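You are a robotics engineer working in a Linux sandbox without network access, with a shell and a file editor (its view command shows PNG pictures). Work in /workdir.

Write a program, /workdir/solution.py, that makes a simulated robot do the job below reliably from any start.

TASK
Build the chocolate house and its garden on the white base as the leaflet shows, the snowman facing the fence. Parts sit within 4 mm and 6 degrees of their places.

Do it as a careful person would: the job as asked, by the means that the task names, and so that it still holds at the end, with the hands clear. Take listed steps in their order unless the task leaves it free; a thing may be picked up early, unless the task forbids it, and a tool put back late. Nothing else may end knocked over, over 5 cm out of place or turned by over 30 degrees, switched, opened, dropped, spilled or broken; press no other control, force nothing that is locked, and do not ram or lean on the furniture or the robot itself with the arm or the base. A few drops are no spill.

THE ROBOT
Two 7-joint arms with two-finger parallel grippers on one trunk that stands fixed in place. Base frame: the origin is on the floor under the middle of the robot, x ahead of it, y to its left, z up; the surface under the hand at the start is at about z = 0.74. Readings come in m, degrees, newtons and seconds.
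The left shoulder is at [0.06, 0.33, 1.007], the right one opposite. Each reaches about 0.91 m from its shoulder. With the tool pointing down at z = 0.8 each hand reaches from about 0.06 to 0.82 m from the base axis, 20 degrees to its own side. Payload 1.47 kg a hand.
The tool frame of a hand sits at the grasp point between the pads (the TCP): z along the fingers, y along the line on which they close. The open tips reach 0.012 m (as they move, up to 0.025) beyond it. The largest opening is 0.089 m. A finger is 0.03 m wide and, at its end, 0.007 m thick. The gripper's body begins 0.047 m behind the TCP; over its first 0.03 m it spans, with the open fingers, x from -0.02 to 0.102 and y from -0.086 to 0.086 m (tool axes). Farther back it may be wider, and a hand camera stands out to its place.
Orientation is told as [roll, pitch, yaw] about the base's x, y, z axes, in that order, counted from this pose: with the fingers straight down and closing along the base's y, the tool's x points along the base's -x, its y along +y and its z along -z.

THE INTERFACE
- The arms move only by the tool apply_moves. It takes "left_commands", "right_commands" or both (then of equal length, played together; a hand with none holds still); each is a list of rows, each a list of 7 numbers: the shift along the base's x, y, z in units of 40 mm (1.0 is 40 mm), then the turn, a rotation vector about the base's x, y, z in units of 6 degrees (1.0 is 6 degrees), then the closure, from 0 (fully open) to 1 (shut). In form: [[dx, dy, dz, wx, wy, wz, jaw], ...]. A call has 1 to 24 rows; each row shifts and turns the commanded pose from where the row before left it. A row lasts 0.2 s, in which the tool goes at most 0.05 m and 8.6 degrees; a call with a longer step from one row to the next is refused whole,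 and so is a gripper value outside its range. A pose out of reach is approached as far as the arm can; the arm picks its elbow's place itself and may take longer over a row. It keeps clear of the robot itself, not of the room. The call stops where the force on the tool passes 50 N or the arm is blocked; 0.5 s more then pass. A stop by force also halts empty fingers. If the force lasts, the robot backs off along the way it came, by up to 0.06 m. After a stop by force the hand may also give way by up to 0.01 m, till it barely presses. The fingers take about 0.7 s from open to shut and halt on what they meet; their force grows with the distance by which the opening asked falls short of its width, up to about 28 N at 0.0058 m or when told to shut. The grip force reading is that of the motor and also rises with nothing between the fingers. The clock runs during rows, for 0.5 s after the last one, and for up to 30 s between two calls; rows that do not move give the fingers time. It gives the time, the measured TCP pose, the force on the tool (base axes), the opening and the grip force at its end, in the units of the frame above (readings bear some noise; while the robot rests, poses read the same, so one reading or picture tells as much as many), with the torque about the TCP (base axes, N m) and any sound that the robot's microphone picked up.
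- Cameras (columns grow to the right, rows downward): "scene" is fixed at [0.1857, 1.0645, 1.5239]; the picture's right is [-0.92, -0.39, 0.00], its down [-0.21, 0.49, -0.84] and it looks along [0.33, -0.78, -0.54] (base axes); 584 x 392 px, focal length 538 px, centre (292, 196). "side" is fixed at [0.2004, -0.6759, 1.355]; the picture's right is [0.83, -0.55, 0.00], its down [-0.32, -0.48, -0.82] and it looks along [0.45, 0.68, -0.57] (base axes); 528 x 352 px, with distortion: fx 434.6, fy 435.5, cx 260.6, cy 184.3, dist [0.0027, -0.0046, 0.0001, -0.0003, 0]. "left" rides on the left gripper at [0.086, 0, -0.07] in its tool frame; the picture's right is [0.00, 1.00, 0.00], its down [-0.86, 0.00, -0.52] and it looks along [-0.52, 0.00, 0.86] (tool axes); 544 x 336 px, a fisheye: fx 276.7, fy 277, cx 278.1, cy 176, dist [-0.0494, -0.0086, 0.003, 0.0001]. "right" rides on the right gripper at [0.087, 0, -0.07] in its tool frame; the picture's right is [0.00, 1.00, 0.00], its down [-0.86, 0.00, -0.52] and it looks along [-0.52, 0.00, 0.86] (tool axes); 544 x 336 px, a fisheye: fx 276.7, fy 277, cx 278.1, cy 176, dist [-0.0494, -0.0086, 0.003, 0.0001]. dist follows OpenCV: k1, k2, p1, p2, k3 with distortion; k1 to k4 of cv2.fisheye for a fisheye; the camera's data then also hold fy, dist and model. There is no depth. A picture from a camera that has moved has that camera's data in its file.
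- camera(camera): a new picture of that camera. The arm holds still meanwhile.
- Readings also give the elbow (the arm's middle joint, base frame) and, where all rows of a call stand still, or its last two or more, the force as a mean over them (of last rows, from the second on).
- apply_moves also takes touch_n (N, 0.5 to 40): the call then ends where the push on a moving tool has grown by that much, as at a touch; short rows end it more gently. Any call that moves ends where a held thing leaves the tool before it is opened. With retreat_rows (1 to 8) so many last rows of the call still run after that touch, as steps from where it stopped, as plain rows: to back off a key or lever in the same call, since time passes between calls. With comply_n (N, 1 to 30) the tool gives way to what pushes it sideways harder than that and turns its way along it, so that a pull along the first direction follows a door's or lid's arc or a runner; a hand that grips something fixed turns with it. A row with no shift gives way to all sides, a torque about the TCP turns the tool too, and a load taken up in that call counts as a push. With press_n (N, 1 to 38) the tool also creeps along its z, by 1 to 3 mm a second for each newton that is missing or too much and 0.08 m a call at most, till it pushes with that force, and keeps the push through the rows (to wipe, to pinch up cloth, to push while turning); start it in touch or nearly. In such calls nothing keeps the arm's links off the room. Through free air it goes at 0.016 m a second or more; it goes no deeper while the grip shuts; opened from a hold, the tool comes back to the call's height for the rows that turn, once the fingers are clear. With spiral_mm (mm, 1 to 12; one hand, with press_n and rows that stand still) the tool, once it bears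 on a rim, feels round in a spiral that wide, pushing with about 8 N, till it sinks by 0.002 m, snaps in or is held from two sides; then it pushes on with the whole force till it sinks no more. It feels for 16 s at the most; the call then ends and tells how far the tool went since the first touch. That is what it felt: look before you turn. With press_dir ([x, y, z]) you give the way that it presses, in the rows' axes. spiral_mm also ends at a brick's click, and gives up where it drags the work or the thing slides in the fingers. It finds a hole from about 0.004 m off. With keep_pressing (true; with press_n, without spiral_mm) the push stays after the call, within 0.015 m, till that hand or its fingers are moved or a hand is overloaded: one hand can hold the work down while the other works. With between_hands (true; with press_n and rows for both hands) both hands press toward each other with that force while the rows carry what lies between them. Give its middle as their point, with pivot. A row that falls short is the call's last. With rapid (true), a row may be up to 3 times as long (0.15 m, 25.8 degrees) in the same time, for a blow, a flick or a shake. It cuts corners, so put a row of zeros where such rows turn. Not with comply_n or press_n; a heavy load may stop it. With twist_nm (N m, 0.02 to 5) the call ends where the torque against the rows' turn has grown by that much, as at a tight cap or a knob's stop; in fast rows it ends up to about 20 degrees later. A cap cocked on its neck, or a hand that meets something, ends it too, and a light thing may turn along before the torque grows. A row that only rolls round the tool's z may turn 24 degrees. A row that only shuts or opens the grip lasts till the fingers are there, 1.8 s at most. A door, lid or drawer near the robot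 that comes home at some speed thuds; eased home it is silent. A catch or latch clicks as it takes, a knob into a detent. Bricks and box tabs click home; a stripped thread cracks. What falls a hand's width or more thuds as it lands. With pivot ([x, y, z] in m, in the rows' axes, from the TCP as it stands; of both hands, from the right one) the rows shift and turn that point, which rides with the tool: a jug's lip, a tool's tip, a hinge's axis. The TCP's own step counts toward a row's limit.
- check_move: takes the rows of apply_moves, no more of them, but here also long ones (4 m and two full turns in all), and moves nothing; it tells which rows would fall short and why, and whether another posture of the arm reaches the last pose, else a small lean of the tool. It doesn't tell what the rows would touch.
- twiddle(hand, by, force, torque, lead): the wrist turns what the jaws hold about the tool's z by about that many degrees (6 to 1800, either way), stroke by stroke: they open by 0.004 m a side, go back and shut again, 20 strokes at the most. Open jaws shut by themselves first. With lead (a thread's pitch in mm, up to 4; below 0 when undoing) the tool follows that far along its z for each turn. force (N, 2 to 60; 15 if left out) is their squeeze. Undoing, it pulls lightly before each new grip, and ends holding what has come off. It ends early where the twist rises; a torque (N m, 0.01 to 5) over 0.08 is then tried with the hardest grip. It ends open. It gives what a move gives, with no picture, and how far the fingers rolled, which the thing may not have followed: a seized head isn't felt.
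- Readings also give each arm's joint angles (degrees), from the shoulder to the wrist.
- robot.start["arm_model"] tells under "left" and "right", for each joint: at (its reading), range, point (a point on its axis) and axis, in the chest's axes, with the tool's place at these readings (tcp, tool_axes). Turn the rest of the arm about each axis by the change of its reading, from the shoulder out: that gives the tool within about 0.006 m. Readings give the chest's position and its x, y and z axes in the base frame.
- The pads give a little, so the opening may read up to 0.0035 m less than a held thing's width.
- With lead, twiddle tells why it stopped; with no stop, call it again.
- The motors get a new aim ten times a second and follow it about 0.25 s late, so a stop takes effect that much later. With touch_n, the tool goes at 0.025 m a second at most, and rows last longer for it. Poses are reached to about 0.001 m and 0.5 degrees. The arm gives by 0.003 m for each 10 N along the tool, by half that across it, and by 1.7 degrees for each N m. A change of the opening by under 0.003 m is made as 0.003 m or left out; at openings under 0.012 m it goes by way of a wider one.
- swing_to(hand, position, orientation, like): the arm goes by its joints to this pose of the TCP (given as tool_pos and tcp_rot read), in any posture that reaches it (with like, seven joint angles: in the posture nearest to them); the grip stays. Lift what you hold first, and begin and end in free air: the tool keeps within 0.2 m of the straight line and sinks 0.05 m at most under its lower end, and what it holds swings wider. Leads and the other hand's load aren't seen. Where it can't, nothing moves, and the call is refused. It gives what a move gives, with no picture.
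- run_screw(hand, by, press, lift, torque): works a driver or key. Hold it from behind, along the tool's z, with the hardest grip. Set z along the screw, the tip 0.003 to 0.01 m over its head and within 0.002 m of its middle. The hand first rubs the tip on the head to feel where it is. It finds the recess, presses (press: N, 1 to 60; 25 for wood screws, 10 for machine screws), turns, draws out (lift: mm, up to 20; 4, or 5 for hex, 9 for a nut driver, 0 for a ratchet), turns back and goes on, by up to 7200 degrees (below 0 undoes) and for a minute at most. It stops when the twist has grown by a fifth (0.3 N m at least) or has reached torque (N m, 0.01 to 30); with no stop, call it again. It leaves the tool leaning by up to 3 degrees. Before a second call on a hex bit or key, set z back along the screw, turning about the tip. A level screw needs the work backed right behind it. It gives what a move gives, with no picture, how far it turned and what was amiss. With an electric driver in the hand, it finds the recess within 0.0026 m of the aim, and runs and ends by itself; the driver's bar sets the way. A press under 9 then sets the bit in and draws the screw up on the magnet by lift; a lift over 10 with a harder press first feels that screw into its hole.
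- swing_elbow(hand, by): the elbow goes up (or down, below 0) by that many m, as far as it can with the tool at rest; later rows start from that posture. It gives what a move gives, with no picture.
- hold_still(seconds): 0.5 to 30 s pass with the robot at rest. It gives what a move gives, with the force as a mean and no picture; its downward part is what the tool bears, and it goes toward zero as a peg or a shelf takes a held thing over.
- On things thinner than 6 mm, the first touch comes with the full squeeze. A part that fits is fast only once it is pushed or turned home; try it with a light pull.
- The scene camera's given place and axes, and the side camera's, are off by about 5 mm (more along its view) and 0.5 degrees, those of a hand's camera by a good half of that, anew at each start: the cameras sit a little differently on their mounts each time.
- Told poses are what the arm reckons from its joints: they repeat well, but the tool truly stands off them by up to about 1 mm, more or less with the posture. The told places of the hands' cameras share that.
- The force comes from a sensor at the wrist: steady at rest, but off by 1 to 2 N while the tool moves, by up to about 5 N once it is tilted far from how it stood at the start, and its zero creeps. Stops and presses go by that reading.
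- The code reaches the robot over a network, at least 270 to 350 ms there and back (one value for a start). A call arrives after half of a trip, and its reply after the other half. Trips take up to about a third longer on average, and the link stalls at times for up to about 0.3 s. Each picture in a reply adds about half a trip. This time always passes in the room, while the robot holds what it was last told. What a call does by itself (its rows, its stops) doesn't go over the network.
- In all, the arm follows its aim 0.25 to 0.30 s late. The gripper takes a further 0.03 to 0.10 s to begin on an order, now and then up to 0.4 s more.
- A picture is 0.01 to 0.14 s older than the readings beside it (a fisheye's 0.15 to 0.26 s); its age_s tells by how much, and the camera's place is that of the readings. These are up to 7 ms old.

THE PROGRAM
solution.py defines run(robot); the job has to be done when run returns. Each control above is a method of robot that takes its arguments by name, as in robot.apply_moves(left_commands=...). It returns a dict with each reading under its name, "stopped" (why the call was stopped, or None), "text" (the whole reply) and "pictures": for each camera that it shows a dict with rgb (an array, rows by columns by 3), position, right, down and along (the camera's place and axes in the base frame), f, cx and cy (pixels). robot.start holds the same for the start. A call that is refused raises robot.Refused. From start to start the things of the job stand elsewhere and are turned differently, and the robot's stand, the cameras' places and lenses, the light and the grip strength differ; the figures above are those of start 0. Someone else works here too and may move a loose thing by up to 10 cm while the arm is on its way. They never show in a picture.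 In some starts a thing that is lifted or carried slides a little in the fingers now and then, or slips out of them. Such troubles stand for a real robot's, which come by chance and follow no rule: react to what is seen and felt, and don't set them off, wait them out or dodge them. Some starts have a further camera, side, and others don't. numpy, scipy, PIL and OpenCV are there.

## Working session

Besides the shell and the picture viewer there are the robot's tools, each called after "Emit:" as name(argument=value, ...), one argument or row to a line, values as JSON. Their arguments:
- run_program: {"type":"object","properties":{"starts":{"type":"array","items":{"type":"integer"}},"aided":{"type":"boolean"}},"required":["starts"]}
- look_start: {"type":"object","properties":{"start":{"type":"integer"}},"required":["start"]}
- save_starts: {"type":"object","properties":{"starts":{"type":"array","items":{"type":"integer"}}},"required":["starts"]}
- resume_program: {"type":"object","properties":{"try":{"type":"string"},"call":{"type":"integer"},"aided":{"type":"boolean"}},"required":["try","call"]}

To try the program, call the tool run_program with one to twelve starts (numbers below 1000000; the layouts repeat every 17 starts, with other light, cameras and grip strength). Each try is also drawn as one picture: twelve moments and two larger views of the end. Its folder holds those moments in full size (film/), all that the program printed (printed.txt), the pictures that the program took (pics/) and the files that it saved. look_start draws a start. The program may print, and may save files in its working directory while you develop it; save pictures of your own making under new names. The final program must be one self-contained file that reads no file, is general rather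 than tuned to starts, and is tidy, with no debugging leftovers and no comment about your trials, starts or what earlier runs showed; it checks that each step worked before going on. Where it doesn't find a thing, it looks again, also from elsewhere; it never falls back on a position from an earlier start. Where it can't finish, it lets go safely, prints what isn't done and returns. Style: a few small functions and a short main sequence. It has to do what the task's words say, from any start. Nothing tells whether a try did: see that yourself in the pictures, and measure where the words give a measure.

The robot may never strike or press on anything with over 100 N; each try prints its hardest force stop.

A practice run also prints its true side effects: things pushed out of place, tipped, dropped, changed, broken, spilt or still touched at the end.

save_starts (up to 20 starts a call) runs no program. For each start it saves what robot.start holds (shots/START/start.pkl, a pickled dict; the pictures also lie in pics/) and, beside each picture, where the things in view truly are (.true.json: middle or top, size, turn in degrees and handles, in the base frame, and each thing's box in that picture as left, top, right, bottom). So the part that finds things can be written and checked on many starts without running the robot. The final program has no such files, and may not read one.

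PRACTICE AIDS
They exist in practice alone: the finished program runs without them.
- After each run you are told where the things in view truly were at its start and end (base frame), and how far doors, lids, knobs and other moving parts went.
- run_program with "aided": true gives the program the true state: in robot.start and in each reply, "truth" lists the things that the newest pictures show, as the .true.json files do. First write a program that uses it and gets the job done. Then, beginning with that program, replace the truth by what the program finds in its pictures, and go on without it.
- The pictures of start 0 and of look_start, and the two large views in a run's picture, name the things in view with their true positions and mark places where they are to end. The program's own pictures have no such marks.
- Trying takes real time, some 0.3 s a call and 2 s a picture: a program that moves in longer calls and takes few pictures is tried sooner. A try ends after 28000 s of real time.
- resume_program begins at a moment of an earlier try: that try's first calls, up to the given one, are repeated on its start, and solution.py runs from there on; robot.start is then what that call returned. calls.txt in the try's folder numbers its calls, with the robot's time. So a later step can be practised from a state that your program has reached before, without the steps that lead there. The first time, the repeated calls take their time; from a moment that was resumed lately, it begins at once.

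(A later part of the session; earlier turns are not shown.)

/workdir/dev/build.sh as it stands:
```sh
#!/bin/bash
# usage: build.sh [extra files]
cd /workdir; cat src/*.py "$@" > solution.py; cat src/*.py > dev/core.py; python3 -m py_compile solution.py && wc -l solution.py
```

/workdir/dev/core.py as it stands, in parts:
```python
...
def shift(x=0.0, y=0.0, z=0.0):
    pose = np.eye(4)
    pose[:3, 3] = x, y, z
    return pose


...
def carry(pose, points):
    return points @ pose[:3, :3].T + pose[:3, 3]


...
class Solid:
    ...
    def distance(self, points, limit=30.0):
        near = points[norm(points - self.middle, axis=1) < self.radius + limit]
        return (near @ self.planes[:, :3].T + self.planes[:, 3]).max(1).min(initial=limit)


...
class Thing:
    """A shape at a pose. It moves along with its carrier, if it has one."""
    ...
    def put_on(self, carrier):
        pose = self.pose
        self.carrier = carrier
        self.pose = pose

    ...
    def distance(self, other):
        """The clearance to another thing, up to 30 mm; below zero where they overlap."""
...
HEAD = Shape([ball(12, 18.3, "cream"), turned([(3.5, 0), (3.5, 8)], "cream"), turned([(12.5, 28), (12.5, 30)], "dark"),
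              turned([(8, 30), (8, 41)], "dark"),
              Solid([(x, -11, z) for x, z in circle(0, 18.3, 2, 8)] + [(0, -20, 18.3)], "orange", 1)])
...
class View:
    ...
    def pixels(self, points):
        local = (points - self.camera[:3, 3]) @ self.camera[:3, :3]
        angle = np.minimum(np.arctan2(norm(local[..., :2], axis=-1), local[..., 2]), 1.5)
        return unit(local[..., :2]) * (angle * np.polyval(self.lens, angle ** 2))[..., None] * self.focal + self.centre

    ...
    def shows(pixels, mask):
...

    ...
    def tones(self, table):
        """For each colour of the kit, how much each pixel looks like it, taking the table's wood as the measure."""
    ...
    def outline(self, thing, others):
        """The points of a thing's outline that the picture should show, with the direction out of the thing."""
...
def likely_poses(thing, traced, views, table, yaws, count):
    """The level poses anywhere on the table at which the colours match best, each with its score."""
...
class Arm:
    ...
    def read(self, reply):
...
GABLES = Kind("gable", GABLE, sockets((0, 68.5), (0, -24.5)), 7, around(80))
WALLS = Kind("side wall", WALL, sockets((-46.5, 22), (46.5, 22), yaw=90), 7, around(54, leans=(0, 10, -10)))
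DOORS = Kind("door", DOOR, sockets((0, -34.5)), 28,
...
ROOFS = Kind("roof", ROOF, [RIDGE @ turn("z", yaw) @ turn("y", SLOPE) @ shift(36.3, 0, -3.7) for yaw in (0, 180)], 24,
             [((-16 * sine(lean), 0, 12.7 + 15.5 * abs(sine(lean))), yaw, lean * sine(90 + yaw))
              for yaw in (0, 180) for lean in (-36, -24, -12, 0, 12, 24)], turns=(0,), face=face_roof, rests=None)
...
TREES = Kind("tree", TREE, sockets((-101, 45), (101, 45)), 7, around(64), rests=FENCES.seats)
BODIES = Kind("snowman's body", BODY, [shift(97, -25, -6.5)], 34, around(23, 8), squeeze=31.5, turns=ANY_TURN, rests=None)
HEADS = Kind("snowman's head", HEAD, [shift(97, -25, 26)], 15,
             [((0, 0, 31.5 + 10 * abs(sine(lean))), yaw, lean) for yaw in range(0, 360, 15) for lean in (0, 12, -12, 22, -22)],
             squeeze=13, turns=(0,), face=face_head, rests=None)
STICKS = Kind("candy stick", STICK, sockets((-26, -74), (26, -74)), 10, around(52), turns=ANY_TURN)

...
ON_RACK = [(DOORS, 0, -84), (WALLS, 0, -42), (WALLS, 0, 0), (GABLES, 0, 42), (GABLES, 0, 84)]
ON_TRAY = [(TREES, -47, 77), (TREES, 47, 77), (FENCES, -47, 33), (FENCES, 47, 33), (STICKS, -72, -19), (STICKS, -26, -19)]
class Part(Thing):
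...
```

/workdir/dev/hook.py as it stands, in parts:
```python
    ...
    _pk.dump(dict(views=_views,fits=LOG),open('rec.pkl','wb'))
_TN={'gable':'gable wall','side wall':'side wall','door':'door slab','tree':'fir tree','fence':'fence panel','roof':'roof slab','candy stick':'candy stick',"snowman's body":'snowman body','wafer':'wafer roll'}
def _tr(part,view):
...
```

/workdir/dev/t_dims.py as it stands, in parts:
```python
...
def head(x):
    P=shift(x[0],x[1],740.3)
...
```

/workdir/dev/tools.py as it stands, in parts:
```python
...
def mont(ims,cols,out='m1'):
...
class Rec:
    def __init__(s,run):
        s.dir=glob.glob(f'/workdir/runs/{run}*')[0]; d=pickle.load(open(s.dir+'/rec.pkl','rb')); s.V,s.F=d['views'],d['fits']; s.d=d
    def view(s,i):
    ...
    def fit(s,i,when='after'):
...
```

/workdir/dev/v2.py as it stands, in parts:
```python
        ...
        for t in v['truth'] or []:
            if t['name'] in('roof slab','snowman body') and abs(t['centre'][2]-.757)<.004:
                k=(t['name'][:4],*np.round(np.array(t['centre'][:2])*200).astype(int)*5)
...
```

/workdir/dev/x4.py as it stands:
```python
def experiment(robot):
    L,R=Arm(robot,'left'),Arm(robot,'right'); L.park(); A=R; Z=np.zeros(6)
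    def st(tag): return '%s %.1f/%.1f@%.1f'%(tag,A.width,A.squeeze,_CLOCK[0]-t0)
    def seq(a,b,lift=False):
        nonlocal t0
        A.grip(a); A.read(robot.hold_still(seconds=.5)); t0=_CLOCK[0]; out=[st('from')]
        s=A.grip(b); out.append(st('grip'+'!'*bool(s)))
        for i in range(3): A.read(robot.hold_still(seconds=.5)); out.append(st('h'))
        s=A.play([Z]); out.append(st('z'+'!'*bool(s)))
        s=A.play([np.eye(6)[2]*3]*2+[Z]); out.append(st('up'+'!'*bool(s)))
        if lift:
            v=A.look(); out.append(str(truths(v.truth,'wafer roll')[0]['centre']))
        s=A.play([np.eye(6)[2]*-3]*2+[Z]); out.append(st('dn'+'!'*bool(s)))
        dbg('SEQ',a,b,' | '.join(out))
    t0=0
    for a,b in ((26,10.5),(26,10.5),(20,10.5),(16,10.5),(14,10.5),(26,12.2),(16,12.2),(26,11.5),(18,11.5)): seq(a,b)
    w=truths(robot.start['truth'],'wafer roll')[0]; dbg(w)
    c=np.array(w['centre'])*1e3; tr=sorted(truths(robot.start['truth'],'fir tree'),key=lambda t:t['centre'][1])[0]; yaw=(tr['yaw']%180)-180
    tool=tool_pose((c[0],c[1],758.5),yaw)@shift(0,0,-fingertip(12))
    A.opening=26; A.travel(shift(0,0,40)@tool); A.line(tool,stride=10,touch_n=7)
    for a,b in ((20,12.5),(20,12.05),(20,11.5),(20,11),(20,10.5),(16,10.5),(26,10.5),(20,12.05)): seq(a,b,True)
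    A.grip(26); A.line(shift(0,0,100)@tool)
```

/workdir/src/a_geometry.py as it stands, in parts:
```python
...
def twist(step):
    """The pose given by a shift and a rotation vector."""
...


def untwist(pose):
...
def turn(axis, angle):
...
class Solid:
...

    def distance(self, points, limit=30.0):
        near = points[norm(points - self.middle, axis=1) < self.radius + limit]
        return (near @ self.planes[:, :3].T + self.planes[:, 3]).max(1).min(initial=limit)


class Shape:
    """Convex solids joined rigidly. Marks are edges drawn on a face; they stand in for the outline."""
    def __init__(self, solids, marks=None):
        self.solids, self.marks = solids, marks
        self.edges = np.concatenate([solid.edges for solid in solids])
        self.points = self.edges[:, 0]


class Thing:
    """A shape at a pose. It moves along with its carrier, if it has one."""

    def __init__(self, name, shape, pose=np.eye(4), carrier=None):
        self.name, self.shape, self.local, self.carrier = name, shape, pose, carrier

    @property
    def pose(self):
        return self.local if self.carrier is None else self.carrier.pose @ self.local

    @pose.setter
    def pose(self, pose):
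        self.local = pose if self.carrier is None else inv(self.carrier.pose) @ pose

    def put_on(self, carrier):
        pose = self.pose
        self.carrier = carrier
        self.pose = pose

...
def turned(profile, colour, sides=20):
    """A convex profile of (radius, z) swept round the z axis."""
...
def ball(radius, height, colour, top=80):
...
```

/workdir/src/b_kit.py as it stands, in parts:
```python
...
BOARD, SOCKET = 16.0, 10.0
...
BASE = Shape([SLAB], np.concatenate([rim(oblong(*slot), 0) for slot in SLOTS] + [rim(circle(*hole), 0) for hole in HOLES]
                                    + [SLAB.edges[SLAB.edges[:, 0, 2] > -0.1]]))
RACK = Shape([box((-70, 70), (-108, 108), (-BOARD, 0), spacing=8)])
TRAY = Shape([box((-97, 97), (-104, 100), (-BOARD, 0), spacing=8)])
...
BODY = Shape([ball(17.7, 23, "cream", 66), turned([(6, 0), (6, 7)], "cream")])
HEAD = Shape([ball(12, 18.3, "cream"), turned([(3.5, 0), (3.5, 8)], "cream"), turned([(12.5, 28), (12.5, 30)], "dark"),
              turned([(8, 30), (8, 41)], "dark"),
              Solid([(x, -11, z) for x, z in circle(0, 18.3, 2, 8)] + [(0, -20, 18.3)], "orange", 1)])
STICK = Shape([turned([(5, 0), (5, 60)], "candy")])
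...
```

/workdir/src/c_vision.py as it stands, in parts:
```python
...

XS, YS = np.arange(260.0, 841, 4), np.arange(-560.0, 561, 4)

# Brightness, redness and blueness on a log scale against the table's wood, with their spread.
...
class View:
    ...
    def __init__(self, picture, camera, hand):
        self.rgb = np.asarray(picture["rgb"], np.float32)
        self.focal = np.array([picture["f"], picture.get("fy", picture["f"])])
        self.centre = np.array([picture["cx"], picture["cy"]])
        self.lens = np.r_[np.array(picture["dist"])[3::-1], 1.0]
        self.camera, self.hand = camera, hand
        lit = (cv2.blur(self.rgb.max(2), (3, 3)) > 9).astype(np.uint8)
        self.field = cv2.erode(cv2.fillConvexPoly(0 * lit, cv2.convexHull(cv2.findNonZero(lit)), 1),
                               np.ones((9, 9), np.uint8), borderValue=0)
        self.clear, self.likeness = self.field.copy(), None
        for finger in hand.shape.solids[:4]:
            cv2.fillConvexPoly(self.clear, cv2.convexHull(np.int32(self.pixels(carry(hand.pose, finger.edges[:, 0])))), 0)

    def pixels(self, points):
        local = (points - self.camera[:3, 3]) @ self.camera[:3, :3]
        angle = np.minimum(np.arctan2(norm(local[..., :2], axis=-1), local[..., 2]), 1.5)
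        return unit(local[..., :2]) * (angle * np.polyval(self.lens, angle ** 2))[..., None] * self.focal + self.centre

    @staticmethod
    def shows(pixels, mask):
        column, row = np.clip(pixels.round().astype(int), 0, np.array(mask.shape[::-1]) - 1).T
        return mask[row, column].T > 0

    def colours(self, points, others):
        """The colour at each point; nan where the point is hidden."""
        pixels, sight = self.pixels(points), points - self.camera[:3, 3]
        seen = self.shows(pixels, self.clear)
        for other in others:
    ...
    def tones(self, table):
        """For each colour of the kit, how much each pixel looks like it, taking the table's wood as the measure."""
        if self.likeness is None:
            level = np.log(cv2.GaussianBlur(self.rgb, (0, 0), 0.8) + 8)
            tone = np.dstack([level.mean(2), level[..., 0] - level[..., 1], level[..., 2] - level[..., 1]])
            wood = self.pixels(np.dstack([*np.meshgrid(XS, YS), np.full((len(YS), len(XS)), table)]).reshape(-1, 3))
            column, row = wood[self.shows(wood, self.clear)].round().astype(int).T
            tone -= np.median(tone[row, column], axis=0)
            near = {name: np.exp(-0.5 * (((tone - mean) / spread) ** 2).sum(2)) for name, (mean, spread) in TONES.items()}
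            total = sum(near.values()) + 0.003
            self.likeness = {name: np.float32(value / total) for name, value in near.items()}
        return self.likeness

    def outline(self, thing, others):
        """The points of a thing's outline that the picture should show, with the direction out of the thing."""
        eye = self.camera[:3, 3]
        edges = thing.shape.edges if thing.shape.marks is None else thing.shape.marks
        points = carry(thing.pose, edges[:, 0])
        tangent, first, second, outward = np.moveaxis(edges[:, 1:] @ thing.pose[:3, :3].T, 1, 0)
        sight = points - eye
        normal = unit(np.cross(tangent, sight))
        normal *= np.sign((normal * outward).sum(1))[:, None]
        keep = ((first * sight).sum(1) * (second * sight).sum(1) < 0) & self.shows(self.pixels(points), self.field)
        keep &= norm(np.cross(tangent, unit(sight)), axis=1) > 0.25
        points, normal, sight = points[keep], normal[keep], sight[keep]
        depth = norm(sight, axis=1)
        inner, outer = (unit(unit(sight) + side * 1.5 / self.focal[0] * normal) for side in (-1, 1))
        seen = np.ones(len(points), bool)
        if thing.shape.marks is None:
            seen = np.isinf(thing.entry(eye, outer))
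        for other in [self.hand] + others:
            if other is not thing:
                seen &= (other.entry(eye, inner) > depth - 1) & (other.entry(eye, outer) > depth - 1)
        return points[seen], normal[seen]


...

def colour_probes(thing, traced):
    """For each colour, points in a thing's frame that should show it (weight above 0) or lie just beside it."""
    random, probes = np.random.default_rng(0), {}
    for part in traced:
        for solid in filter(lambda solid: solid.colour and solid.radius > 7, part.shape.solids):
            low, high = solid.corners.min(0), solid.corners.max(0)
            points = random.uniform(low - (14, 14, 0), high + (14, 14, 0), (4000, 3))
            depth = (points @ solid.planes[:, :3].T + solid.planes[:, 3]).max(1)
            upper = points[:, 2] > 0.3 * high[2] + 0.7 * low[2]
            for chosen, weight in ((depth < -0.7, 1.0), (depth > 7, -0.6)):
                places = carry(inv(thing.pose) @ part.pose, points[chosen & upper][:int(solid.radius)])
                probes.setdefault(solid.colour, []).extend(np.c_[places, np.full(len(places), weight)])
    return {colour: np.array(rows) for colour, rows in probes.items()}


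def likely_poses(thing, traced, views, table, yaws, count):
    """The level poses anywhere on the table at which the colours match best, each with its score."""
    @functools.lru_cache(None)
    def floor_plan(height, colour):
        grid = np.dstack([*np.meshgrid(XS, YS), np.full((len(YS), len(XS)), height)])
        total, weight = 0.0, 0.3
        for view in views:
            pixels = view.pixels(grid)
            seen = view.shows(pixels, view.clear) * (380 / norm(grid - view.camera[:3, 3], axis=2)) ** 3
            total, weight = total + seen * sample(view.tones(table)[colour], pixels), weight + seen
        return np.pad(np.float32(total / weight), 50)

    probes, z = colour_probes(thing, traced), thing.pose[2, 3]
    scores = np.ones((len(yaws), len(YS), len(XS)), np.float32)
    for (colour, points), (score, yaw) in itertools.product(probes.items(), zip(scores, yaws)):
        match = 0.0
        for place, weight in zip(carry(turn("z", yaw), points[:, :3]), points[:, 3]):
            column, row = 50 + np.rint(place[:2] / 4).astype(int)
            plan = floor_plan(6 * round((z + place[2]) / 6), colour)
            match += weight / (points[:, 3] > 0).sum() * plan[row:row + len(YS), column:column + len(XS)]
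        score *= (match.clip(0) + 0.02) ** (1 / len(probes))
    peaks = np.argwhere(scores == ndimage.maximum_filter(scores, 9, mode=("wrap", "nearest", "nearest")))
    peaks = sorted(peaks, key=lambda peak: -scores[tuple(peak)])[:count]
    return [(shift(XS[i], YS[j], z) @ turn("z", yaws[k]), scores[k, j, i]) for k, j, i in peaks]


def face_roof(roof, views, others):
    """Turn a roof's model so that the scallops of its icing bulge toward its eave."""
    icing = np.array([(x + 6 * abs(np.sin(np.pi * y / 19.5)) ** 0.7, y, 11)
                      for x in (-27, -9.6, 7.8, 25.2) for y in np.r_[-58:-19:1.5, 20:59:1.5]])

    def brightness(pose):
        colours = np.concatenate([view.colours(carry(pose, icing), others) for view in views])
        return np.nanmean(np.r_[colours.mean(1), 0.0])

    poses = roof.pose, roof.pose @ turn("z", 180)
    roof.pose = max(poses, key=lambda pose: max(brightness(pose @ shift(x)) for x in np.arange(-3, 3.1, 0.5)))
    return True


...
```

```bash
cd /workdir/dev; sed -i "s|s.dir=glob.glob(f'/workdir/runs/{run}\*')\[0\]|s.dir=sorted(glob.glob(f'/workdir/runs/{run}*'),key=len)[0]|" tools.py; cat > v3.py <<'E'
from tools import *
ims=[]
for s in (0,1,3,4,9,13):
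    R=Rec(f'013_start{s}')
    k=[i for i,f in enumerate(R.F) if f['after'][0][0]=="snowman's head"][0]
    t,v,o,_,_=R.fit(k); n=max(max(f['views']) for f in R.F[:k+3])
    views=[R.view(i) for i in range(2,n+1)]
    table=t[0].pose[2,3]; head=Thing('h',HEAD,shift(0,0,table))
    print(s,len(views),table.round(1))
    for pose,score in likely_poses(head,[head],views,table,[0],8):
        head.pose=pose; d=min(head.distance(x) for x in o); others=o+[head]
        best=sorted(views,key=lambda view:-len(view.outline(head,others)[0])/norm(view.camera[:3,3]-pose[:3,3])**2)[:3]
        sh=fit(head,best,others,(12,12,0,0,0,0))
        print('   ',pose[:2,3],'score %.2f share %.2f dist %.0f'%(score,sh,d),head.pose[:2,3].round())
E
python3 v3.py
```

```text
0 16 739.0
    [628. -12.] score 0.13 share 0.18 dist -8 [627.  -4.]
    [272. 292.] score 0.13 share 0.30 dist 30 [262. 301.]
    [272. 324.] score 0.12 share 0.32 dist 30 [264. 334.]
    [272. 248.] score 0.12 share 0.30 dist 30 [261. 259.]
    [ 512. -328.] score 0.12 share 0.72 dist 30 [ 512. -330.]
    [272. 356.] score 0.12 share 0.24 dist 30 [263. 368.]
    [588.  -8.] score 0.11 share 0.08 dist -8 [583.   4.]
    [272. 212.] score 0.11 share 0.30 dist 30 [263. 220.]
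1 16 739.2
    [460.   0.] score 0.14 share 0.21 dist -8 [461.  -1.]
    [492.  -4.] score 0.13 share 0.14 dist -8 [482.   4.]
    [804.  -8.] score 0.13 share 0.46 dist 30 [796.  -6.]
    [440.   0.] score 0.12 share 0.18 dist -8 [440.   2.]
    [300.  20.] score 0.12 share 0.29 dist -8 [304.  20.]
    [516.  -8.] score 0.12 share 0.25 dist -8 [519. -10.]
    [576. 304.] score 0.11 share 0.30 dist -8 [585. 292.]
    [808. 100.] score 0.10 share 0.51 dist 30 [810.  93.]
3 16 741.4
    [484.  68.] score 0.13 share 0.19 dist -8 [489.  64.]
    [752. 316.] score 0.13 share 0.42 dist -8 [763. 318.]
    [708. 316.] score 0.12 share 0.39 dist -8 [717. 309.]
    [268. 368.] score 0.12 share 0.19 dist 30 [260. 378.]
    [516.  64.] score 0.11 share 0.20 dist -8 [516.  61.]
    [268. 316.] score 0.10 share 0.10 dist 30 [261. 308.]
    [316.  84.] score 0.10 share 0.25 dist -8 [322.  87.]
    [340.  80.] score 0.10 share 0.18 dist -8 [343.  79.]
4 16 736.9
    [636. -76.] score 0.14 share 0.13 dist -8 [633. -67.]
    [724. 236.] score 0.13 share 0.81 dist -8 [737. 238.]
    [268. 300.] score 0.13 share 0.26 dist 30 [260. 308.]
    [268. 344.] score 0.12 share 0.27 dist 30 [262. 351.]
    [272. 244.] score 0.12 share 0.29 dist 30 [259. 249.]
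    [ 600. -112.] score 0.12 share 0.22 dist -8 [ 600. -107.]
    [680. 248.] score 0.12 share 0.49 dist -8 [691. 250.]
    [512. -68.] score 0.11 share 0.28 dist -8 [515. -63.]
9 16 741.5
    [472. -92.] score 0.13 share 0.28 dist -8 [467. -92.]
    [ 804. -112.] score 0.13 share 0.45 dist 30 [ 817. -115.]
    [532. -72.] score 0.13 share 0.16 dist -8 [522. -69.]
    [636. 240.] score 0.13 share 0.56 dist -8 [650. 231.]
    [580. -56.] score 0.12 share 0.31 dist -8 [582. -54.]
    [508. -80.] score 0.12 share 0.28 dist -8 [506. -79.]
    [820. -20.] score 0.11 share 0.44 dist 30 [809. -22.]
    [ 832. -140.] score 0.11 share 0.38 dist 30 [ 825. -144.]
13 16 740.2
    [272. 356.] score 0.11 share 0.26 dist 30 [275. 362.]
    [768.  36.] score 0.10 share 0.27 dist -5 [779.  36.]
    [272. 288.] score 0.10 share 0.28 dist 30 [268. 287.]
    [640. 332.] score 0.10 share 0.44 dist -8 [646. 337.]
    [560. 320.] score 0.10 share 0.48 dist -8 [562. 318.]
    [500. 200.] score 0.09 share 0.38 dist -7 [502. 204.]
    [604. 324.] score 0.09 share 0.64 dist -8 [605. 326.]
    [516. 308.] score 0.09 share 0.37 dist -8 [520. 320.]
```

```bash
cd /workdir/dev; cat > v4.py <<'E'
from tools import *
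H={0:(511,-330),1:(460,-364),3:(720,-148),4:(700,-372),9:(784,-252),13:(790,-130)}
ims=[]
for s in H:
    R=Rec(f'013_start{s}'); views=[R.view(i) for i in range(2,18)]
    p=np.array([*H[s],765.]); vs=[v for v in views if v.shows(v.pixels(p[None]),v.clear)[0]]
    vs=sorted(vs,key=lambda v:norm(v.camera[:3,3]-p))[:6]
    for v in vs+[None]*(6-len(vs)):
        if v is None: ims.append(ims[0]*0); continue
        u=v.pixels(p[None])[0]; c=(float(u[0]),float(u[1]))
        a=cv2.getRectSubPix(v.rgb[:,:,::-1].copy(),(60,60),c); t=v.tones(740.)
        b=np.dstack([cv2.getRectSubPix(t[k],(60,60),c) for k in ('dark','cream','brown')])*255
        ims.append(cv2.resize(np.hstack([a,b]).clip(0,255).astype(np.uint8),None,fx=2,fy=2))
mont(ims,6)
E
python3 v4.py
```

```text
(no output)
```

View /workdir/v/m1.png

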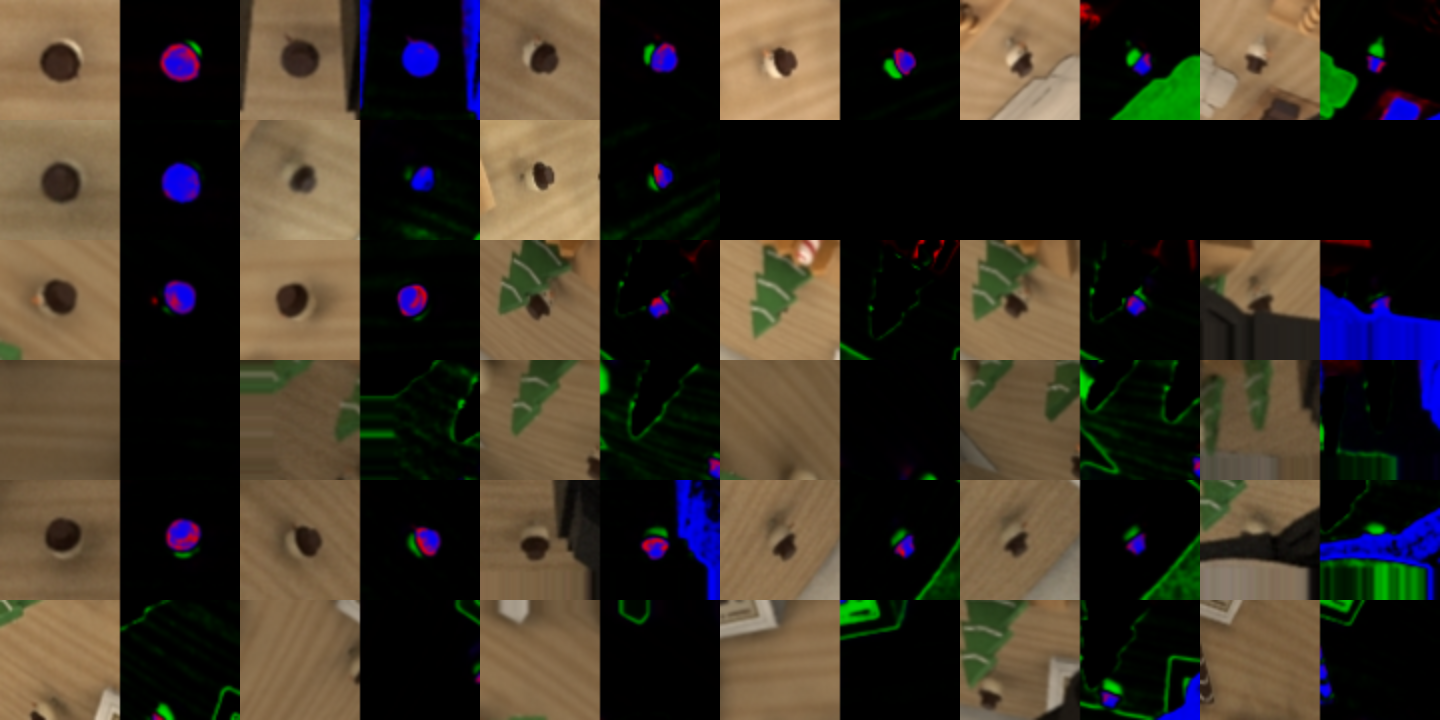

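```bash
cd /workdir/dev; cat > v5.py <<'E'
from tools import *
TN={'gable':'gable wall','side wall':'side wall','door':'door slab','tree':'fir tree','fence':'fence panel','roof':'roof slab','candy stick':'candy stick',"snowman's body":'snowman body','wafer':'wafer roll'}
for s in map(int,sys.argv[1:]):
    R=Rec(f'013_start{s}'); last=None; line=''
    for i,f in enumerate(R.F):
        if f['spans']!=(0,0.5,0,0.2,0,0.2): continue
        t,v,o,_,fr=R.fit(i); part=t[0]; v=v[0]
        ts=[x for x in v.r['truth'] if x['name']==TN.get(part.name)]
        c=carry(part.pose,(part.shape.points.min(0)+part.shape.points.max(0))/2)
        tz=min((np.array(x['centre'])*1e3-c for x in ts),key=norm)[2] if ts else 0
        if abs(tz)>30: continue
        if part.name!=last: print(line); line='%d %-6s'%(s,part.name[-6:]); last=part.name; n=0
        n+=1
        if n>6: continue
        p0=part.pose; res=[]
        for d in (0,5):
            h=Thing('h',None,shift(*p0[:3,3])@shift(0,0,d)); part.carrier=None; part.pose=shift(0,0,d)@p0; part.put_on(h)
            sh=fit(h,[v],o,(0,0,12,0,0,0),[part]); res.append(part.pose[2,3]-p0[2,3])
        line+=' [%.1f: %.1f %.1f %.2f/%.2f]'%(tz,*res,f['share'],sh)
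    print(line)
E
python3 v5.py 13 3 9
```

```text
13 gable  [-2.3: -8.6 -5.6 0.74/0.72] [-2.0: 0.4 0.4 0.89/0.90] [-2.2: 0.1 0.1 0.84/0.84] [-1.5: 2.8 2.8 0.90/0.89] [-2.1: 0.5 2.0 0.81/0.80] [-1.3: -0.1 1.5 0.85/0.89]
13 e wall [-0.8: -0.3 -0.3 0.94/0.95] [-5.0: -4.6 -4.6 0.77/0.85] [-5.5: -3.4 -3.4 0.62/0.78] [-5.2: -3.7 -3.6 0.73/0.81] [-5.7: -2.4 -3.7 0.62/0.67] [-4.9: -4.0 -4.0 0.53/0.66]
13 roof   [-0.3: -0.9 -0.9 0.32/0.32] [-6.9: -2.9 -2.6 0.16/0.26] [-6.6: -3.1 -3.1 0.33/0.40] [-6.8: -3.1 -3.1 0.32/0.38] [-6.7: -6.2 -6.1 0.26/0.48] [-7.0: -6.4 -6.4 0.21/0.49]
13 wafer  [-0.5: -13.9 -10.7 0.56/0.54] [-1.0: -16.7 -10.2 0.45/0.38] [-0.6: -15.6 -9.8 0.46/0.32]
13 tree   [1.5: 0.4 -5.9 0.77/0.79] [0.3: 0.3 0.4 0.80/0.84] [1.2: 1.6 1.6 0.86/0.91] [0.6: 0.0 0.0 0.88/0.88] [0.7: 0.1 -3.4 0.84/0.84] [0.4: -0.2 -0.2 0.80/0.80]
13 s body [-1.6: -0.4 -0.4 0.69/0.67] [-1.7: -0.1 -0.1 0.72/0.66] [-0.5: 1.9 1.9 0.43/0.71] [1.6: 4.0 4.0 0.43/0.67]
13  stick [0.5: -0.5 -0.5 0.57/0.70] [0.9: -0.6 -0.6 0.63/0.61] [0.6: -0.8 0.7 0.51/0.71] [0.2: -0.4 8.0 0.61/0.67] [-0.3: -0.4 -0.4 0.64/0.64] [-0.2: -0.3 -0.3 0.54/0.57]
13 fence  [1.7: 1.7 1.7 0.74/0.82] [-4.4: -3.3 -3.3 0.71/0.80]

3 gable  [-0.0: 0.9 0.9 0.74/0.79] [-0.5: 1.8 1.8 0.82/0.85] [-0.1: 1.1 1.1 0.79/0.87] [-0.3: 0.4 0.4 0.81/0.81] [0.2: 0.6 0.6 0.74/0.74] [0.1: -0.2 -0.2 0.80/0.80]
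3 e wall [0.3: 2.7 2.7 0.91/0.92] [0.4: 0.1 0.1 0.88/0.88] [-0.1: -0.2 -0.2 0.97/0.97] [0.9: 2.2 2.2 0.85/0.94] [1.1: 1.5 1.5 0.75/0.82] [1.5: 1.2 1.2 0.68/0.72]
3 door   [0.7: 1.1 1.1 0.37/0.78] [0.8: 0.6 0.6 0.58/0.67] [0.1: 0.6 -3.2 0.51/0.41]
3 roof   [-3.2: 1.2 1.4 0.72/0.59]
3 tree   [-2.3: -0.2 -0.2 0.69/0.69] [-2.4: 3.8 3.8 0.69/0.78] [-2.6: 0.1 0.1 0.69/0.67] [-1.5: -0.1 -0.1 0.81/0.81] [-1.3: 2.3 3.4 0.65/0.69] [-1.8: 1.0 1.0 0.71/0.75]
3 s body [-2.1: -0.5 -0.5 0.50/0.75] [-2.2: -0.1 -0.1 0.56/0.62] [-2.0: -0.1 -0.1 0.65/0.70]
3 s head [0.0: 0.3 0.3 0.52/0.71] [0.0: 0.3 0.3 0.63/0.76] [0.0: 0.5 0.5 0.74/0.90]
3  stick [0.1: 2.1 5.0 0.61/0.58] [0.6: 6.6 6.6 0.69/0.60] [0.1: -6.3 -0.1 0.71/0.74] [-1.0: 0.0 0.1 0.69/0.69] [-0.6: 0.1 7.9 0.78/0.69] [-0.9: 0.3 0.3 0.47/0.42]
3 fence  [-0.3: 1.4 1.4 0.62/0.70] [-1.0: 5.3 5.3 0.67/0.89] [-0.1: 2.1 2.2 0.69/0.74] [-0.7: 1.2 1.2 0.66/0.80] [-0.4: 1.3 1.3 0.81/0.93] [-0.2: 1.3 1.3 0.74/0.91]

9 gable  [0.7: 0.4 -0.9 0.86/0.80] [0.8: 0.7 0.7 0.85/0.90] [0.5: 1.3 2.2 0.70/0.72] [0.4: 0.3 0.3 0.88/0.87] [0.1: 1.7 -0.2 0.87/0.86] [-0.1: 0.4 0.4 0.86/0.85]
9 e wall [0.3: -0.2 -0.2 0.92/0.86] [0.5: -0.2 -0.2 0.92/0.91] [0.2: -0.5 -0.5 0.58/0.58] [0.9: -0.1 2.3 0.94/0.88] [1.0: -0.4 -0.4 0.80/0.82] [0.9: -3.8 -0.6 0.58/0.56]
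9 door   [0.6: 0.6 0.5 0.55/0.61] [1.3: 0.2 0.2 0.79/0.84] [1.0: 0.2 -5.1 0.63/0.50]
9 roof   [-1.4: -5.5 -5.5 0.81/0.81] [-1.6: -0.0 -0.0 0.68/0.70] [-1.5: 0.2 0.2 0.71/0.74] [-1.2: -0.3 -0.3 0.65/0.60] [-1.4: -0.8 -0.8 0.46/0.54] [-1.0: -1.0 -1.7 0.48/0.53]
9 wafer  [-2.0: -1.7 -1.6 0.34/0.54] [-1.8: 1.8 -5.0 0.35/0.35] [-2.1: -1.7 -5.3 0.44/0.39]
9 tree   [-1.3: -0.3 -0.3 0.72/0.72] [-1.1: -0.2 -0.2 0.73/0.73] [-1.5: 1.8 1.8 0.77/0.75] [-1.5: 2.5 -0.2 0.72/0.77] [-1.2: 1.0 1.0 0.56/0.67] [6.9: -0.5 9.9 0.55/0.58]
9 s body [-2.4: 0.0 0.0 0.63/0.65] [-2.0: -0.1 -0.1 0.75/0.75] [-1.9: 0.2 1.1 0.69/0.51] [10.1: 13.0 13.0 0.44/0.55]
9 s head [0.0: 0.0 0.1 0.49/0.49] [0.0: 6.0 8.9 0.66/0.68] [0.0: 9.9 8.2 0.59/0.66] [0.0: 7.0 8.3 0.56/0.70] [0.0: 4.4 10.0 0.56/0.73] [0.0: 4.3 7.6 0.47/0.64]
9  stick [-1.2: -0.3 9.0 0.61/0.55] [-1.5: 1.6 7.9 0.67/0.77] [-1.4: -5.9 -3.3 0.67/0.51] [-1.5: -0.2 7.8 0.59/0.60] [-0.6: -0.2 -0.2 0.78/0.78] [-1.2: -5.9 -3.5 0.72/0.71]
9 fence  [-0.9: 1.1 1.1 0.59/0.61] [-0.6: 1.2 1.2 0.70/0.79] [-1.4: 3.3 3.3 0.66/0.68] [-0.7: 0.5 0.5 0.71/0.74] [-1.0: 0.4 0.4 0.78/0.80] [-0.6: 1.1 1.2 0.78/0.74]
```

```bash
cd /workdir; cp -r src dev/src_013; python3 - <<'E'
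import re
p='src/c_vision.py'; s=open(p).read()
s=s.replace('''XS, YS = np.arange(260.0, 841, 4), np.arange(-560.0, 561, 4)
''','''CELL = 4.0
WORKSPACE = np.stack(np.mgrid[280:860:CELL, -560:561:CELL, -2:115:CELL], axis=-1).astype(np.float32)
''')
s=s.replace('''        self.clear, self.likeness = self.field.copy(), None
        for finger in hand.shape.solids[:4]:
            cv2.fillConvexPoly(self.clear, cv2.convexHull(np.int32(self.pixels(carry(hand.pose, finger.edges[:, 0])))), 0)
''','''        self.clear = self.without(self.field, [Thing("fingers", Shape(hand.shape.solids[:4]), hand.pose)])
        self.likeness = self.cells = None
''')
s=s.replace('''    @staticmethod
    def shows(''','''    def without(self, mask, things):
        """A mask of the picture with some things cut out."""
        mask = mask.copy()
        for thing in things:
            for solid in thing.shape.solids:
                cv2.fillConvexPoly(mask, cv2.convexHull(np.int32(self.pixels(carry(thing.pose, solid.edges[:, 0])))), 0)
        return mask

    @staticmethod
    def shows(''')
s=s.replace('''            wood = self.pixels(np.dstack([*np.meshgrid(XS, YS), np.full((len(YS), len(XS)), table)]).reshape(-1, 3))
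''','''            wood = self.pixels(WORKSPACE[:, :, 0].reshape(-1, 3) + (0, 0, table))
''')
s=s.replace('''    def outline(self''','''    def workspace(self, table):
        """For each cell of the space over the table: its pixel's number, and how much this view counts for it."""
        if self.cells is None:
            points = WORKSPACE + (0, 0, table)
            column, row = np.moveaxis(self.pixels(points).round().astype(np.int32), -1, 0)
            height, width = self.field.shape
            inside = (row >= 0) & (row < height) & (column >= 0) & (column < width)
            closeness = (380 / norm(points - self.camera[:3, 3], axis=-1).clip(200)) ** 3
            self.cells = inside * (row * width + column), np.float16(inside * closeness)
        return self.cells

    def outline(self''')
a=s.index('def colour_probes'); b=s.index('def face_roof')
s=s[:a]+'''def colour_probes(thing, traced):
    """For each colour, points in a thing's frame that should show it, and points that lie just beside it."""
    random, probes = np.random.default_rng(0), {}
    for part in traced:
        for solid in filter(lambda solid: solid.colour, part.shape.solids):
            margin = (14, 14, 0) if part.upright else 14
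            points = random.uniform(solid.corners.min(0) - margin, solid.corners.max(0) + margin, (6000, 3))
            points = points[(points[:, 2] > SOCKET) | (part is thing)]
            outside = np.min([other.depths(points) for other in part.shape.solids if other.colour == solid.colour], axis=0)
            for group, chosen in zip(probes.setdefault(solid.colour, ([], [])), (solid.depths(points) < -0.5, outside > 6)):
                group.extend(carry(inv(thing.pose) @ part.pose, points[chosen][:int(min(solid.radius, 70))]))
    return {colour: [np.float32(group) for group in groups] for colour, groups in probes.items()}


def colour_volume(colour, views, known, table):
    """How much each cell of the workspace shows a colour, going by the pixels that no known thing explains."""
    total, weight = 0.0, 0.3
    for view in views:
        pixel, closeness = view.workspace(table)
        counts = np.float32(view.without(view.clear, known)).ravel()[pixel] * closeness
        total, weight = total + counts * view.tones(table)[colour].ravel()[pixel], weight + counts
    return total / weight


def likely_poses(thing, traced, views, known, table, count=5):
    """The poses anywhere on the table at which the colours match best, each with its score."""
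    random, probes = np.random.default_rng(0), colour_probes(thing, traced)
    volumes = {colour: colour_volume(colour, views, known, table) for colour in probes}
    main = max(probes, key=lambda colour: len(probes[colour][0]))
    middle, corner = probes[main][0].mean(0), WORKSPACE[0, 0, 0] + (0, 0, table)
    turning, shifting = np.array([(0, 0, 1), (1, 1, 0)] if thing.upright else [(1, 1, 1)] * 2)

    def scores(turns, places):
        def shown(colour, points):
            cells = np.rint((places[:, None] - corner + (points - middle) @ turns.as_matrix().transpose(0, 2, 1)) / CELL)
            index = np.ravel_multi_index(np.moveaxis(cells.astype(int), -1, 0), WORKSPACE.shape[:3], mode="clip")
            return (volumes[colour].ravel()[index] * (cells[..., 2] >= 0)).mean(1)
        return np.prod([(shown(colour, inside) - 0.8 * shown(colour, beside)).clip(0) + 0.02
                        for colour, (inside, beside) in probes.items()], axis=0) ** (1 / len(probes))

    def climb(spin, place):
        for spread in (14, 10, 7, 5, 3, 2):
            steps = spread * random.normal(size=(100, 6)) * (np.arange(100) > 0)[:, None]
            turns, places = Rotation.from_rotvec(2 * steps[:, 3:] * turning, True) * spin, place + steps[:, :3] * shifting
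            found = scores(turns, places)
            spin, place = turns[found.argmax()], places[found.argmax()]
        return shift(*place) @ twist(np.r_[0, 0, 0, spin.as_rotvec(True)]) @ shift(*-middle), found.max()

    chance = np.float64(volumes[main].ravel()) ** 3 + 1e-12
    anchors = WORKSPACE.reshape(-1, 3)[random.choice(chance.size, 12000, p=chance / chance.sum())] + (0, 0, table)
    turns = Rotation.from_quat(random.normal(size=(len(anchors), 4)) * np.r_[turning, 1])
    places = anchors - turns.apply(random.choice(probes[main][0], len(anchors)) - middle)
    places[:, shifting == 0] = thing.pose[2, 3] + middle[2]
    seeds = spread_out(places, scores(turns, places), 40, 4)
    found = [climb(turns[seed], places[seed]) for seed in seeds]
    return [found[index] for index in spread_out(np.array([carry(pose, middle) for pose, _ in found]),
                                                 np.array([score for _, score in found]), count, 1)]


def spread_out(places, scores, count, crowd):
    """The numbers of the places that score best, with no more than a crowd of them close together."""
    chosen = []
    for index in np.argsort(-scores):
        if len(chosen) < count and (norm(places[chosen] - places[index], axis=1) < 30).sum() < crowd:
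            chosen.append(index)
    return chosen


'''+s[b:]
open(p,'w').write(s)
p='src/a_geometry.py'; s=open(p).read()
s=s.replace('''    def distance(self, points, limit=30.0):
        near = points[norm(points - self.middle, axis=1) < self.radius + limit]
        return (near @ self.planes[:, :3].T + self.planes[:, 3]).max(1).min(initial=limit)
''','''    def depths(self, points):
        """How far each point lies outside; below zero within."""
        return (points @ self.planes[:, :3].T + self.planes[:, 3]).max(1)

    def distance(self, points, limit=30.0):
        return self.depths(points[norm(points - self.middle, axis=1) < self.radius + limit]).min(initial=limit)
''')
s=s.replace('''        self.points = self.edges[:, 0]
''','''        self.points = self.edges[:, 0]
        self.middle = (self.points.min(0) + self.points.max(0)) / 2
''')
s=s.replace('''        self.name, self.shape, self.local, self.carrier = name, shape, pose, carrier
''','''        self.name, self.shape, self.local, self.carrier = name, shape, pose, carrier
        self.upright = True
''')
s=s.replace('''    def put_on(self''','''    @property
    def middle(self):
        return carry(self.pose, self.shape.middle)

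    def put_on(self''')
open(p,'w').write(s)
p='src/b_kit.py'; s=open(p).read()
s=s.replace('''HEAD = Shape([ball(12, 18.3, "cream"), turned([(3.5, 0), (3.5, 8)], "cream"), turned''','''HEAD = Shape([ball(12, 18.3, None), turned([(3.5, 0), (3.5, 8)], None), turned''').replace('''(0, -20, 18.3)], "orange", 1)''','''(0, -20, 18.3)], None, 1)''')
open(p,'w').write(s)
E
dev/build.sh; cat > dev/t_find.py <<'E'
from tools import *
def rec(thing,traced,views,known,table,verbose):
    spin=thing.shape not in (BODY,HEAD); out=[]; t0=time.time(); L=likely_poses(thing,traced,views,known,table); t1=time.time()-t0
    for pose,score in L:
        if score<.5*L[0][1]: continue
        for fl in ([0,180] if spin else [0]):
            c=thing.shape.middle; thing.pose=pose@shift(*c)@turn('z',fl)@shift(*-c); others=known+traced
            best=sorted(views,key=lambda view:-len(view.outline(traced[-1],others)[0])/norm(view.camera[:3,3]-pose[:3,3])**2)[:3]
            sh=fit(thing,best,others,(12,12,0,0,0,7*spin),traced); out.append((score*sh**2,score,sh,thing.pose))
    out.sort(key=lambda o:-o[0]); thing.pose=out[0][3]
    print('  %-8s %.1fs/%.1fs'%(thing.name[-8:],t1,time.time()-t0),' | '.join('%.2f %.2f %s'%(o[1],o[2],untwist(o[3])[[0,1,5]].round().astype(int)) for o in out[:3]))
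for s in map(int,sys.argv[1:]):
    R=Rec(f'013_start{s}'); print(s); views=[R.view(i) for i in range(2,18)]
    k=[i for i,f in enumerate(R.F) if f['after'][0][0]=="snowman's head"][0]; t,v,o,_,_=R.fit(k); table=t[0].pose[2,3]
    base=Thing('base',BASE,shift(0,0,756)); rec(base,[base],[R.view(0),R.view(1)],[],740,1)
    known=[x for x in o if x.name=='base']
    for n,sh,load in (('rack',RACK,ON_RACK),('tray',TRAY,ON_TRAY)):
        b=Thing(n,sh,shift(0,0,table+16)); l=[Part(kk,shift(x,y,-10),b) for kk,x,y in load]; rec(b,l,views,known,table,1); known+=[b]+l
    for kind in (ROOFS,ROOFS,BODIES,HEADS):
        p=Part(kind,shift(0,0,table)); rec(p,[p],views,known,table,1); known.append(p)
E
cd dev; (python3 t_find.py 0 1 3 > /tmp/a.txt 2>&1 & python3 t_find.py 4 9 13 > /tmp/b.txt 2>&1; wait; cat /tmp/a.txt /tmp/b.txt)
```

```text
1171 solution.py
0
  base     0.9s/2.7s 0.64 0.76 [582 113 -95] | 0.46 0.33 [577  63 -95] | 0.43 0.28 [574  20 -94]
  rack     6.3s/8.2s 0.42 0.54 [502 351 -90] | 0.42 0.29 [506 347  89] | 0.29 0.33 [503 371 -78]
  tray     1.7s/2.6s 0.62 0.42 [ 613 -160  -89] | 0.62 0.24 [ 618 -160   88]
  roof     0.6s/1.6s 0.60 0.56 [773 -52 179] | 0.60 0.49 [773 -53  -1] | 0.64 0.46 [ 764  108 -161]
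  roof     0.7s/1.2s 0.64 0.46 [ 764  108 -161] | 0.64 0.46 [764 108  19]
  n's body 0.4s/1.2s 0.44 0.90 [ 760 -299  -93] | 0.34 0.49 [ 500 -520 -177] | 0.29 0.47 [844 -49 116]
  n's head 0.4s/0.9s 0.68 0.71 [ 512 -330   79] | 0.52 0.43 [871 -11  -1] | 0.61 0.39 [ 596 -524 -143]
1
  base     0.9s/2.4s 0.69 0.79 [427  87  -7] | 0.69 0.27 [428  87 173] | 0.47 0.29 [336  99  -7]
  rack     5.8s/7.7s 0.47 0.72 [ 558  349 -116] | 0.47 0.37 [560 351  65] | 0.35 0.36 [ 550  341 -122]
  tray     1.9s/2.9s 0.64 0.58 [ 567 -201  -91] | 0.64 0.28 [ 574 -206   91]
  roof     0.7s/1.5s 0.55 0.74 [655 136 164] | 0.55 0.74 [655 136 -16] | 0.59 0.71 [717  -8 179]
  roof     0.9s/1.5s 0.59 0.71 [717  -8 179] | 0.59 0.71 [717  -8  -1]
  n's body 0.3s/1.2s 0.46 0.67 [ 400 -117  152] | 0.31 0.51 [792  28 -18] | 0.28 0.47 [851 -50  90]
  n's head 0.3s/1.0s 0.74 0.64 [ 462 -363 -155] | 0.61 0.42 [ 548 -560  -99] | 0.46 0.48 [ 818    3 -121]
3
  base     0.8s/2.4s 0.70 0.78 [446 151  -8] | 0.49 0.34 [394 158  -8] | 0.46 0.34 [495 145  -8]
  rack     6.0s/8.0s 0.47 0.62 [669 353 -90] | 0.47 0.28 [674 363  92] | 0.31 0.31 [673 315  71]
  tray     1.6s/2.6s 0.66 0.45 [ 556 -139 -108] | 0.66 0.24 [ 566 -148   75]
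  roof     0.6s/1.6s 0.55 0.80 [743  40 178] | 0.55 0.80 [743  40  -2] | 0.56 0.49 [705 192  12]
  roof     0.6s/1.0s 0.56 0.51 [705 192  12] | 0.56 0.51 [ 705  192 -168]
  n's body 0.4s/1.1s 0.52 0.83 [ 492 -290  -69] | 0.32 0.49 [872 -34 169] | 0.30 0.40 [838 -81 -84]
  n's head 0.3s/0.8s 0.56 0.72 [ 719 -145  -34] | 0.61 0.32 [ 580 -494 -140] | 0.34 0.41 [866 -54   0]
4
  base     1.1s/3.1s 0.69 0.47 [539  10 154] | 0.69 0.23 [539  10 -26] | 0.44 0.25 [ 509   -1 -117]
  rack     6.3s/9.1s 0.39 0.54 [680 260 -84] | 0.39 0.37 [680 249  96] | 0.28 0.38 [687 285 116]
  tray     1.7s/2.8s 0.64 0.51 [ 537 -255  -89] | 0.64 0.24 [ 546 -263   96]
  roof     0.7s/1.6s 0.61 0.70 [ 763  -52 -175] | 0.61 0.70 [763 -52   5] | 0.61 0.68 [760  95   4]
  roof     0.6s/1.1s 0.61 0.68 [760  95   4] | 0.61 0.68 [ 760   95 -176]
  n's body 0.4s/1.1s 0.46 0.55 [ 663 -438   15] | 0.35 0.38 [828 137 121] | 0.24 0.46 [ 856 -190   73]
  n's head 0.3s/1.1s 0.52 0.53 [ 761 -336  167] | 0.43 0.45 [780 503 -70] | 0.40 0.42 [583 537   6]
9
  base     1.0s/2.6s 0.66 0.61 [ 442  -13 -162] | 0.45 0.38 [428 -41 -71] | 0.66 0.21 [441 -10  19]
  rack     6.1s/7.1s 0.51 0.69 [558 277 -88] | 0.51 0.35 [560 285  99] | 0.31 0.40 [556 309 -84]
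  tray     1.6s/2.7s 0.63 0.59 [ 571 -265  -90] | 0.63 0.31 [ 572 -265   96]
  roof     0.7s/1.5s 0.49 0.72 [692  97 170] | 0.49 0.72 [692  97 -10] | 0.58 0.52 [ 686  -55 -158]
  roof     0.7s/1.2s 0.58 0.52 [ 686  -55 -158] | 0.58 0.52 [686 -55  22]
  n's body 0.4s/1.1s 0.45 0.71 [ 538 -440  -89] | 0.37 0.46 [816 -89 -29] | 0.36 0.43 [ 797 -150  -75]
  n's head 0.3s/1.0s 0.51 0.58 [ 784 -255  -29] | 0.56 0.40 [ 829 -121   84] | 0.34 0.50 [710 500 170]
13
  base     1.1s/2.5s 0.46 0.96 [590  97 -90] | 0.36 0.35 [590 135 -90] | 0.46 0.29 [585  97  90]
  rack     5.5s/7.5s 0.46 0.76 [550 339 -79] | 0.46 0.32 [554 339 107] | 0.31 0.36 [538 377 -71]
  tray     1.5s/2.5s 0.60 0.48 [ 634 -182  -88] | 0.60 0.21 [ 634 -186   99]
  roof     0.7s/1.8s 0.61 0.69 [ 768    7 -174] | 0.61 0.68 [768   7   6] | 0.54 0.68 [766 271 -11]
  roof     0.6s/1.2s 0.54 0.68 [766 271 169] | 0.54 0.68 [766 271 -11]
  n's body 0.4s/1.1s 0.43 0.43 [ 430   -2 -118] | 0.33 0.46 [843 -75 105] | 0.31 0.45 [865 -24 -38]
  n's head 0.3s/1.0s 0.56 0.47 [870 -71  56] | 0.56 0.34 [ 569 -502   11] | 0.30 0.40 [274 354 179]
```

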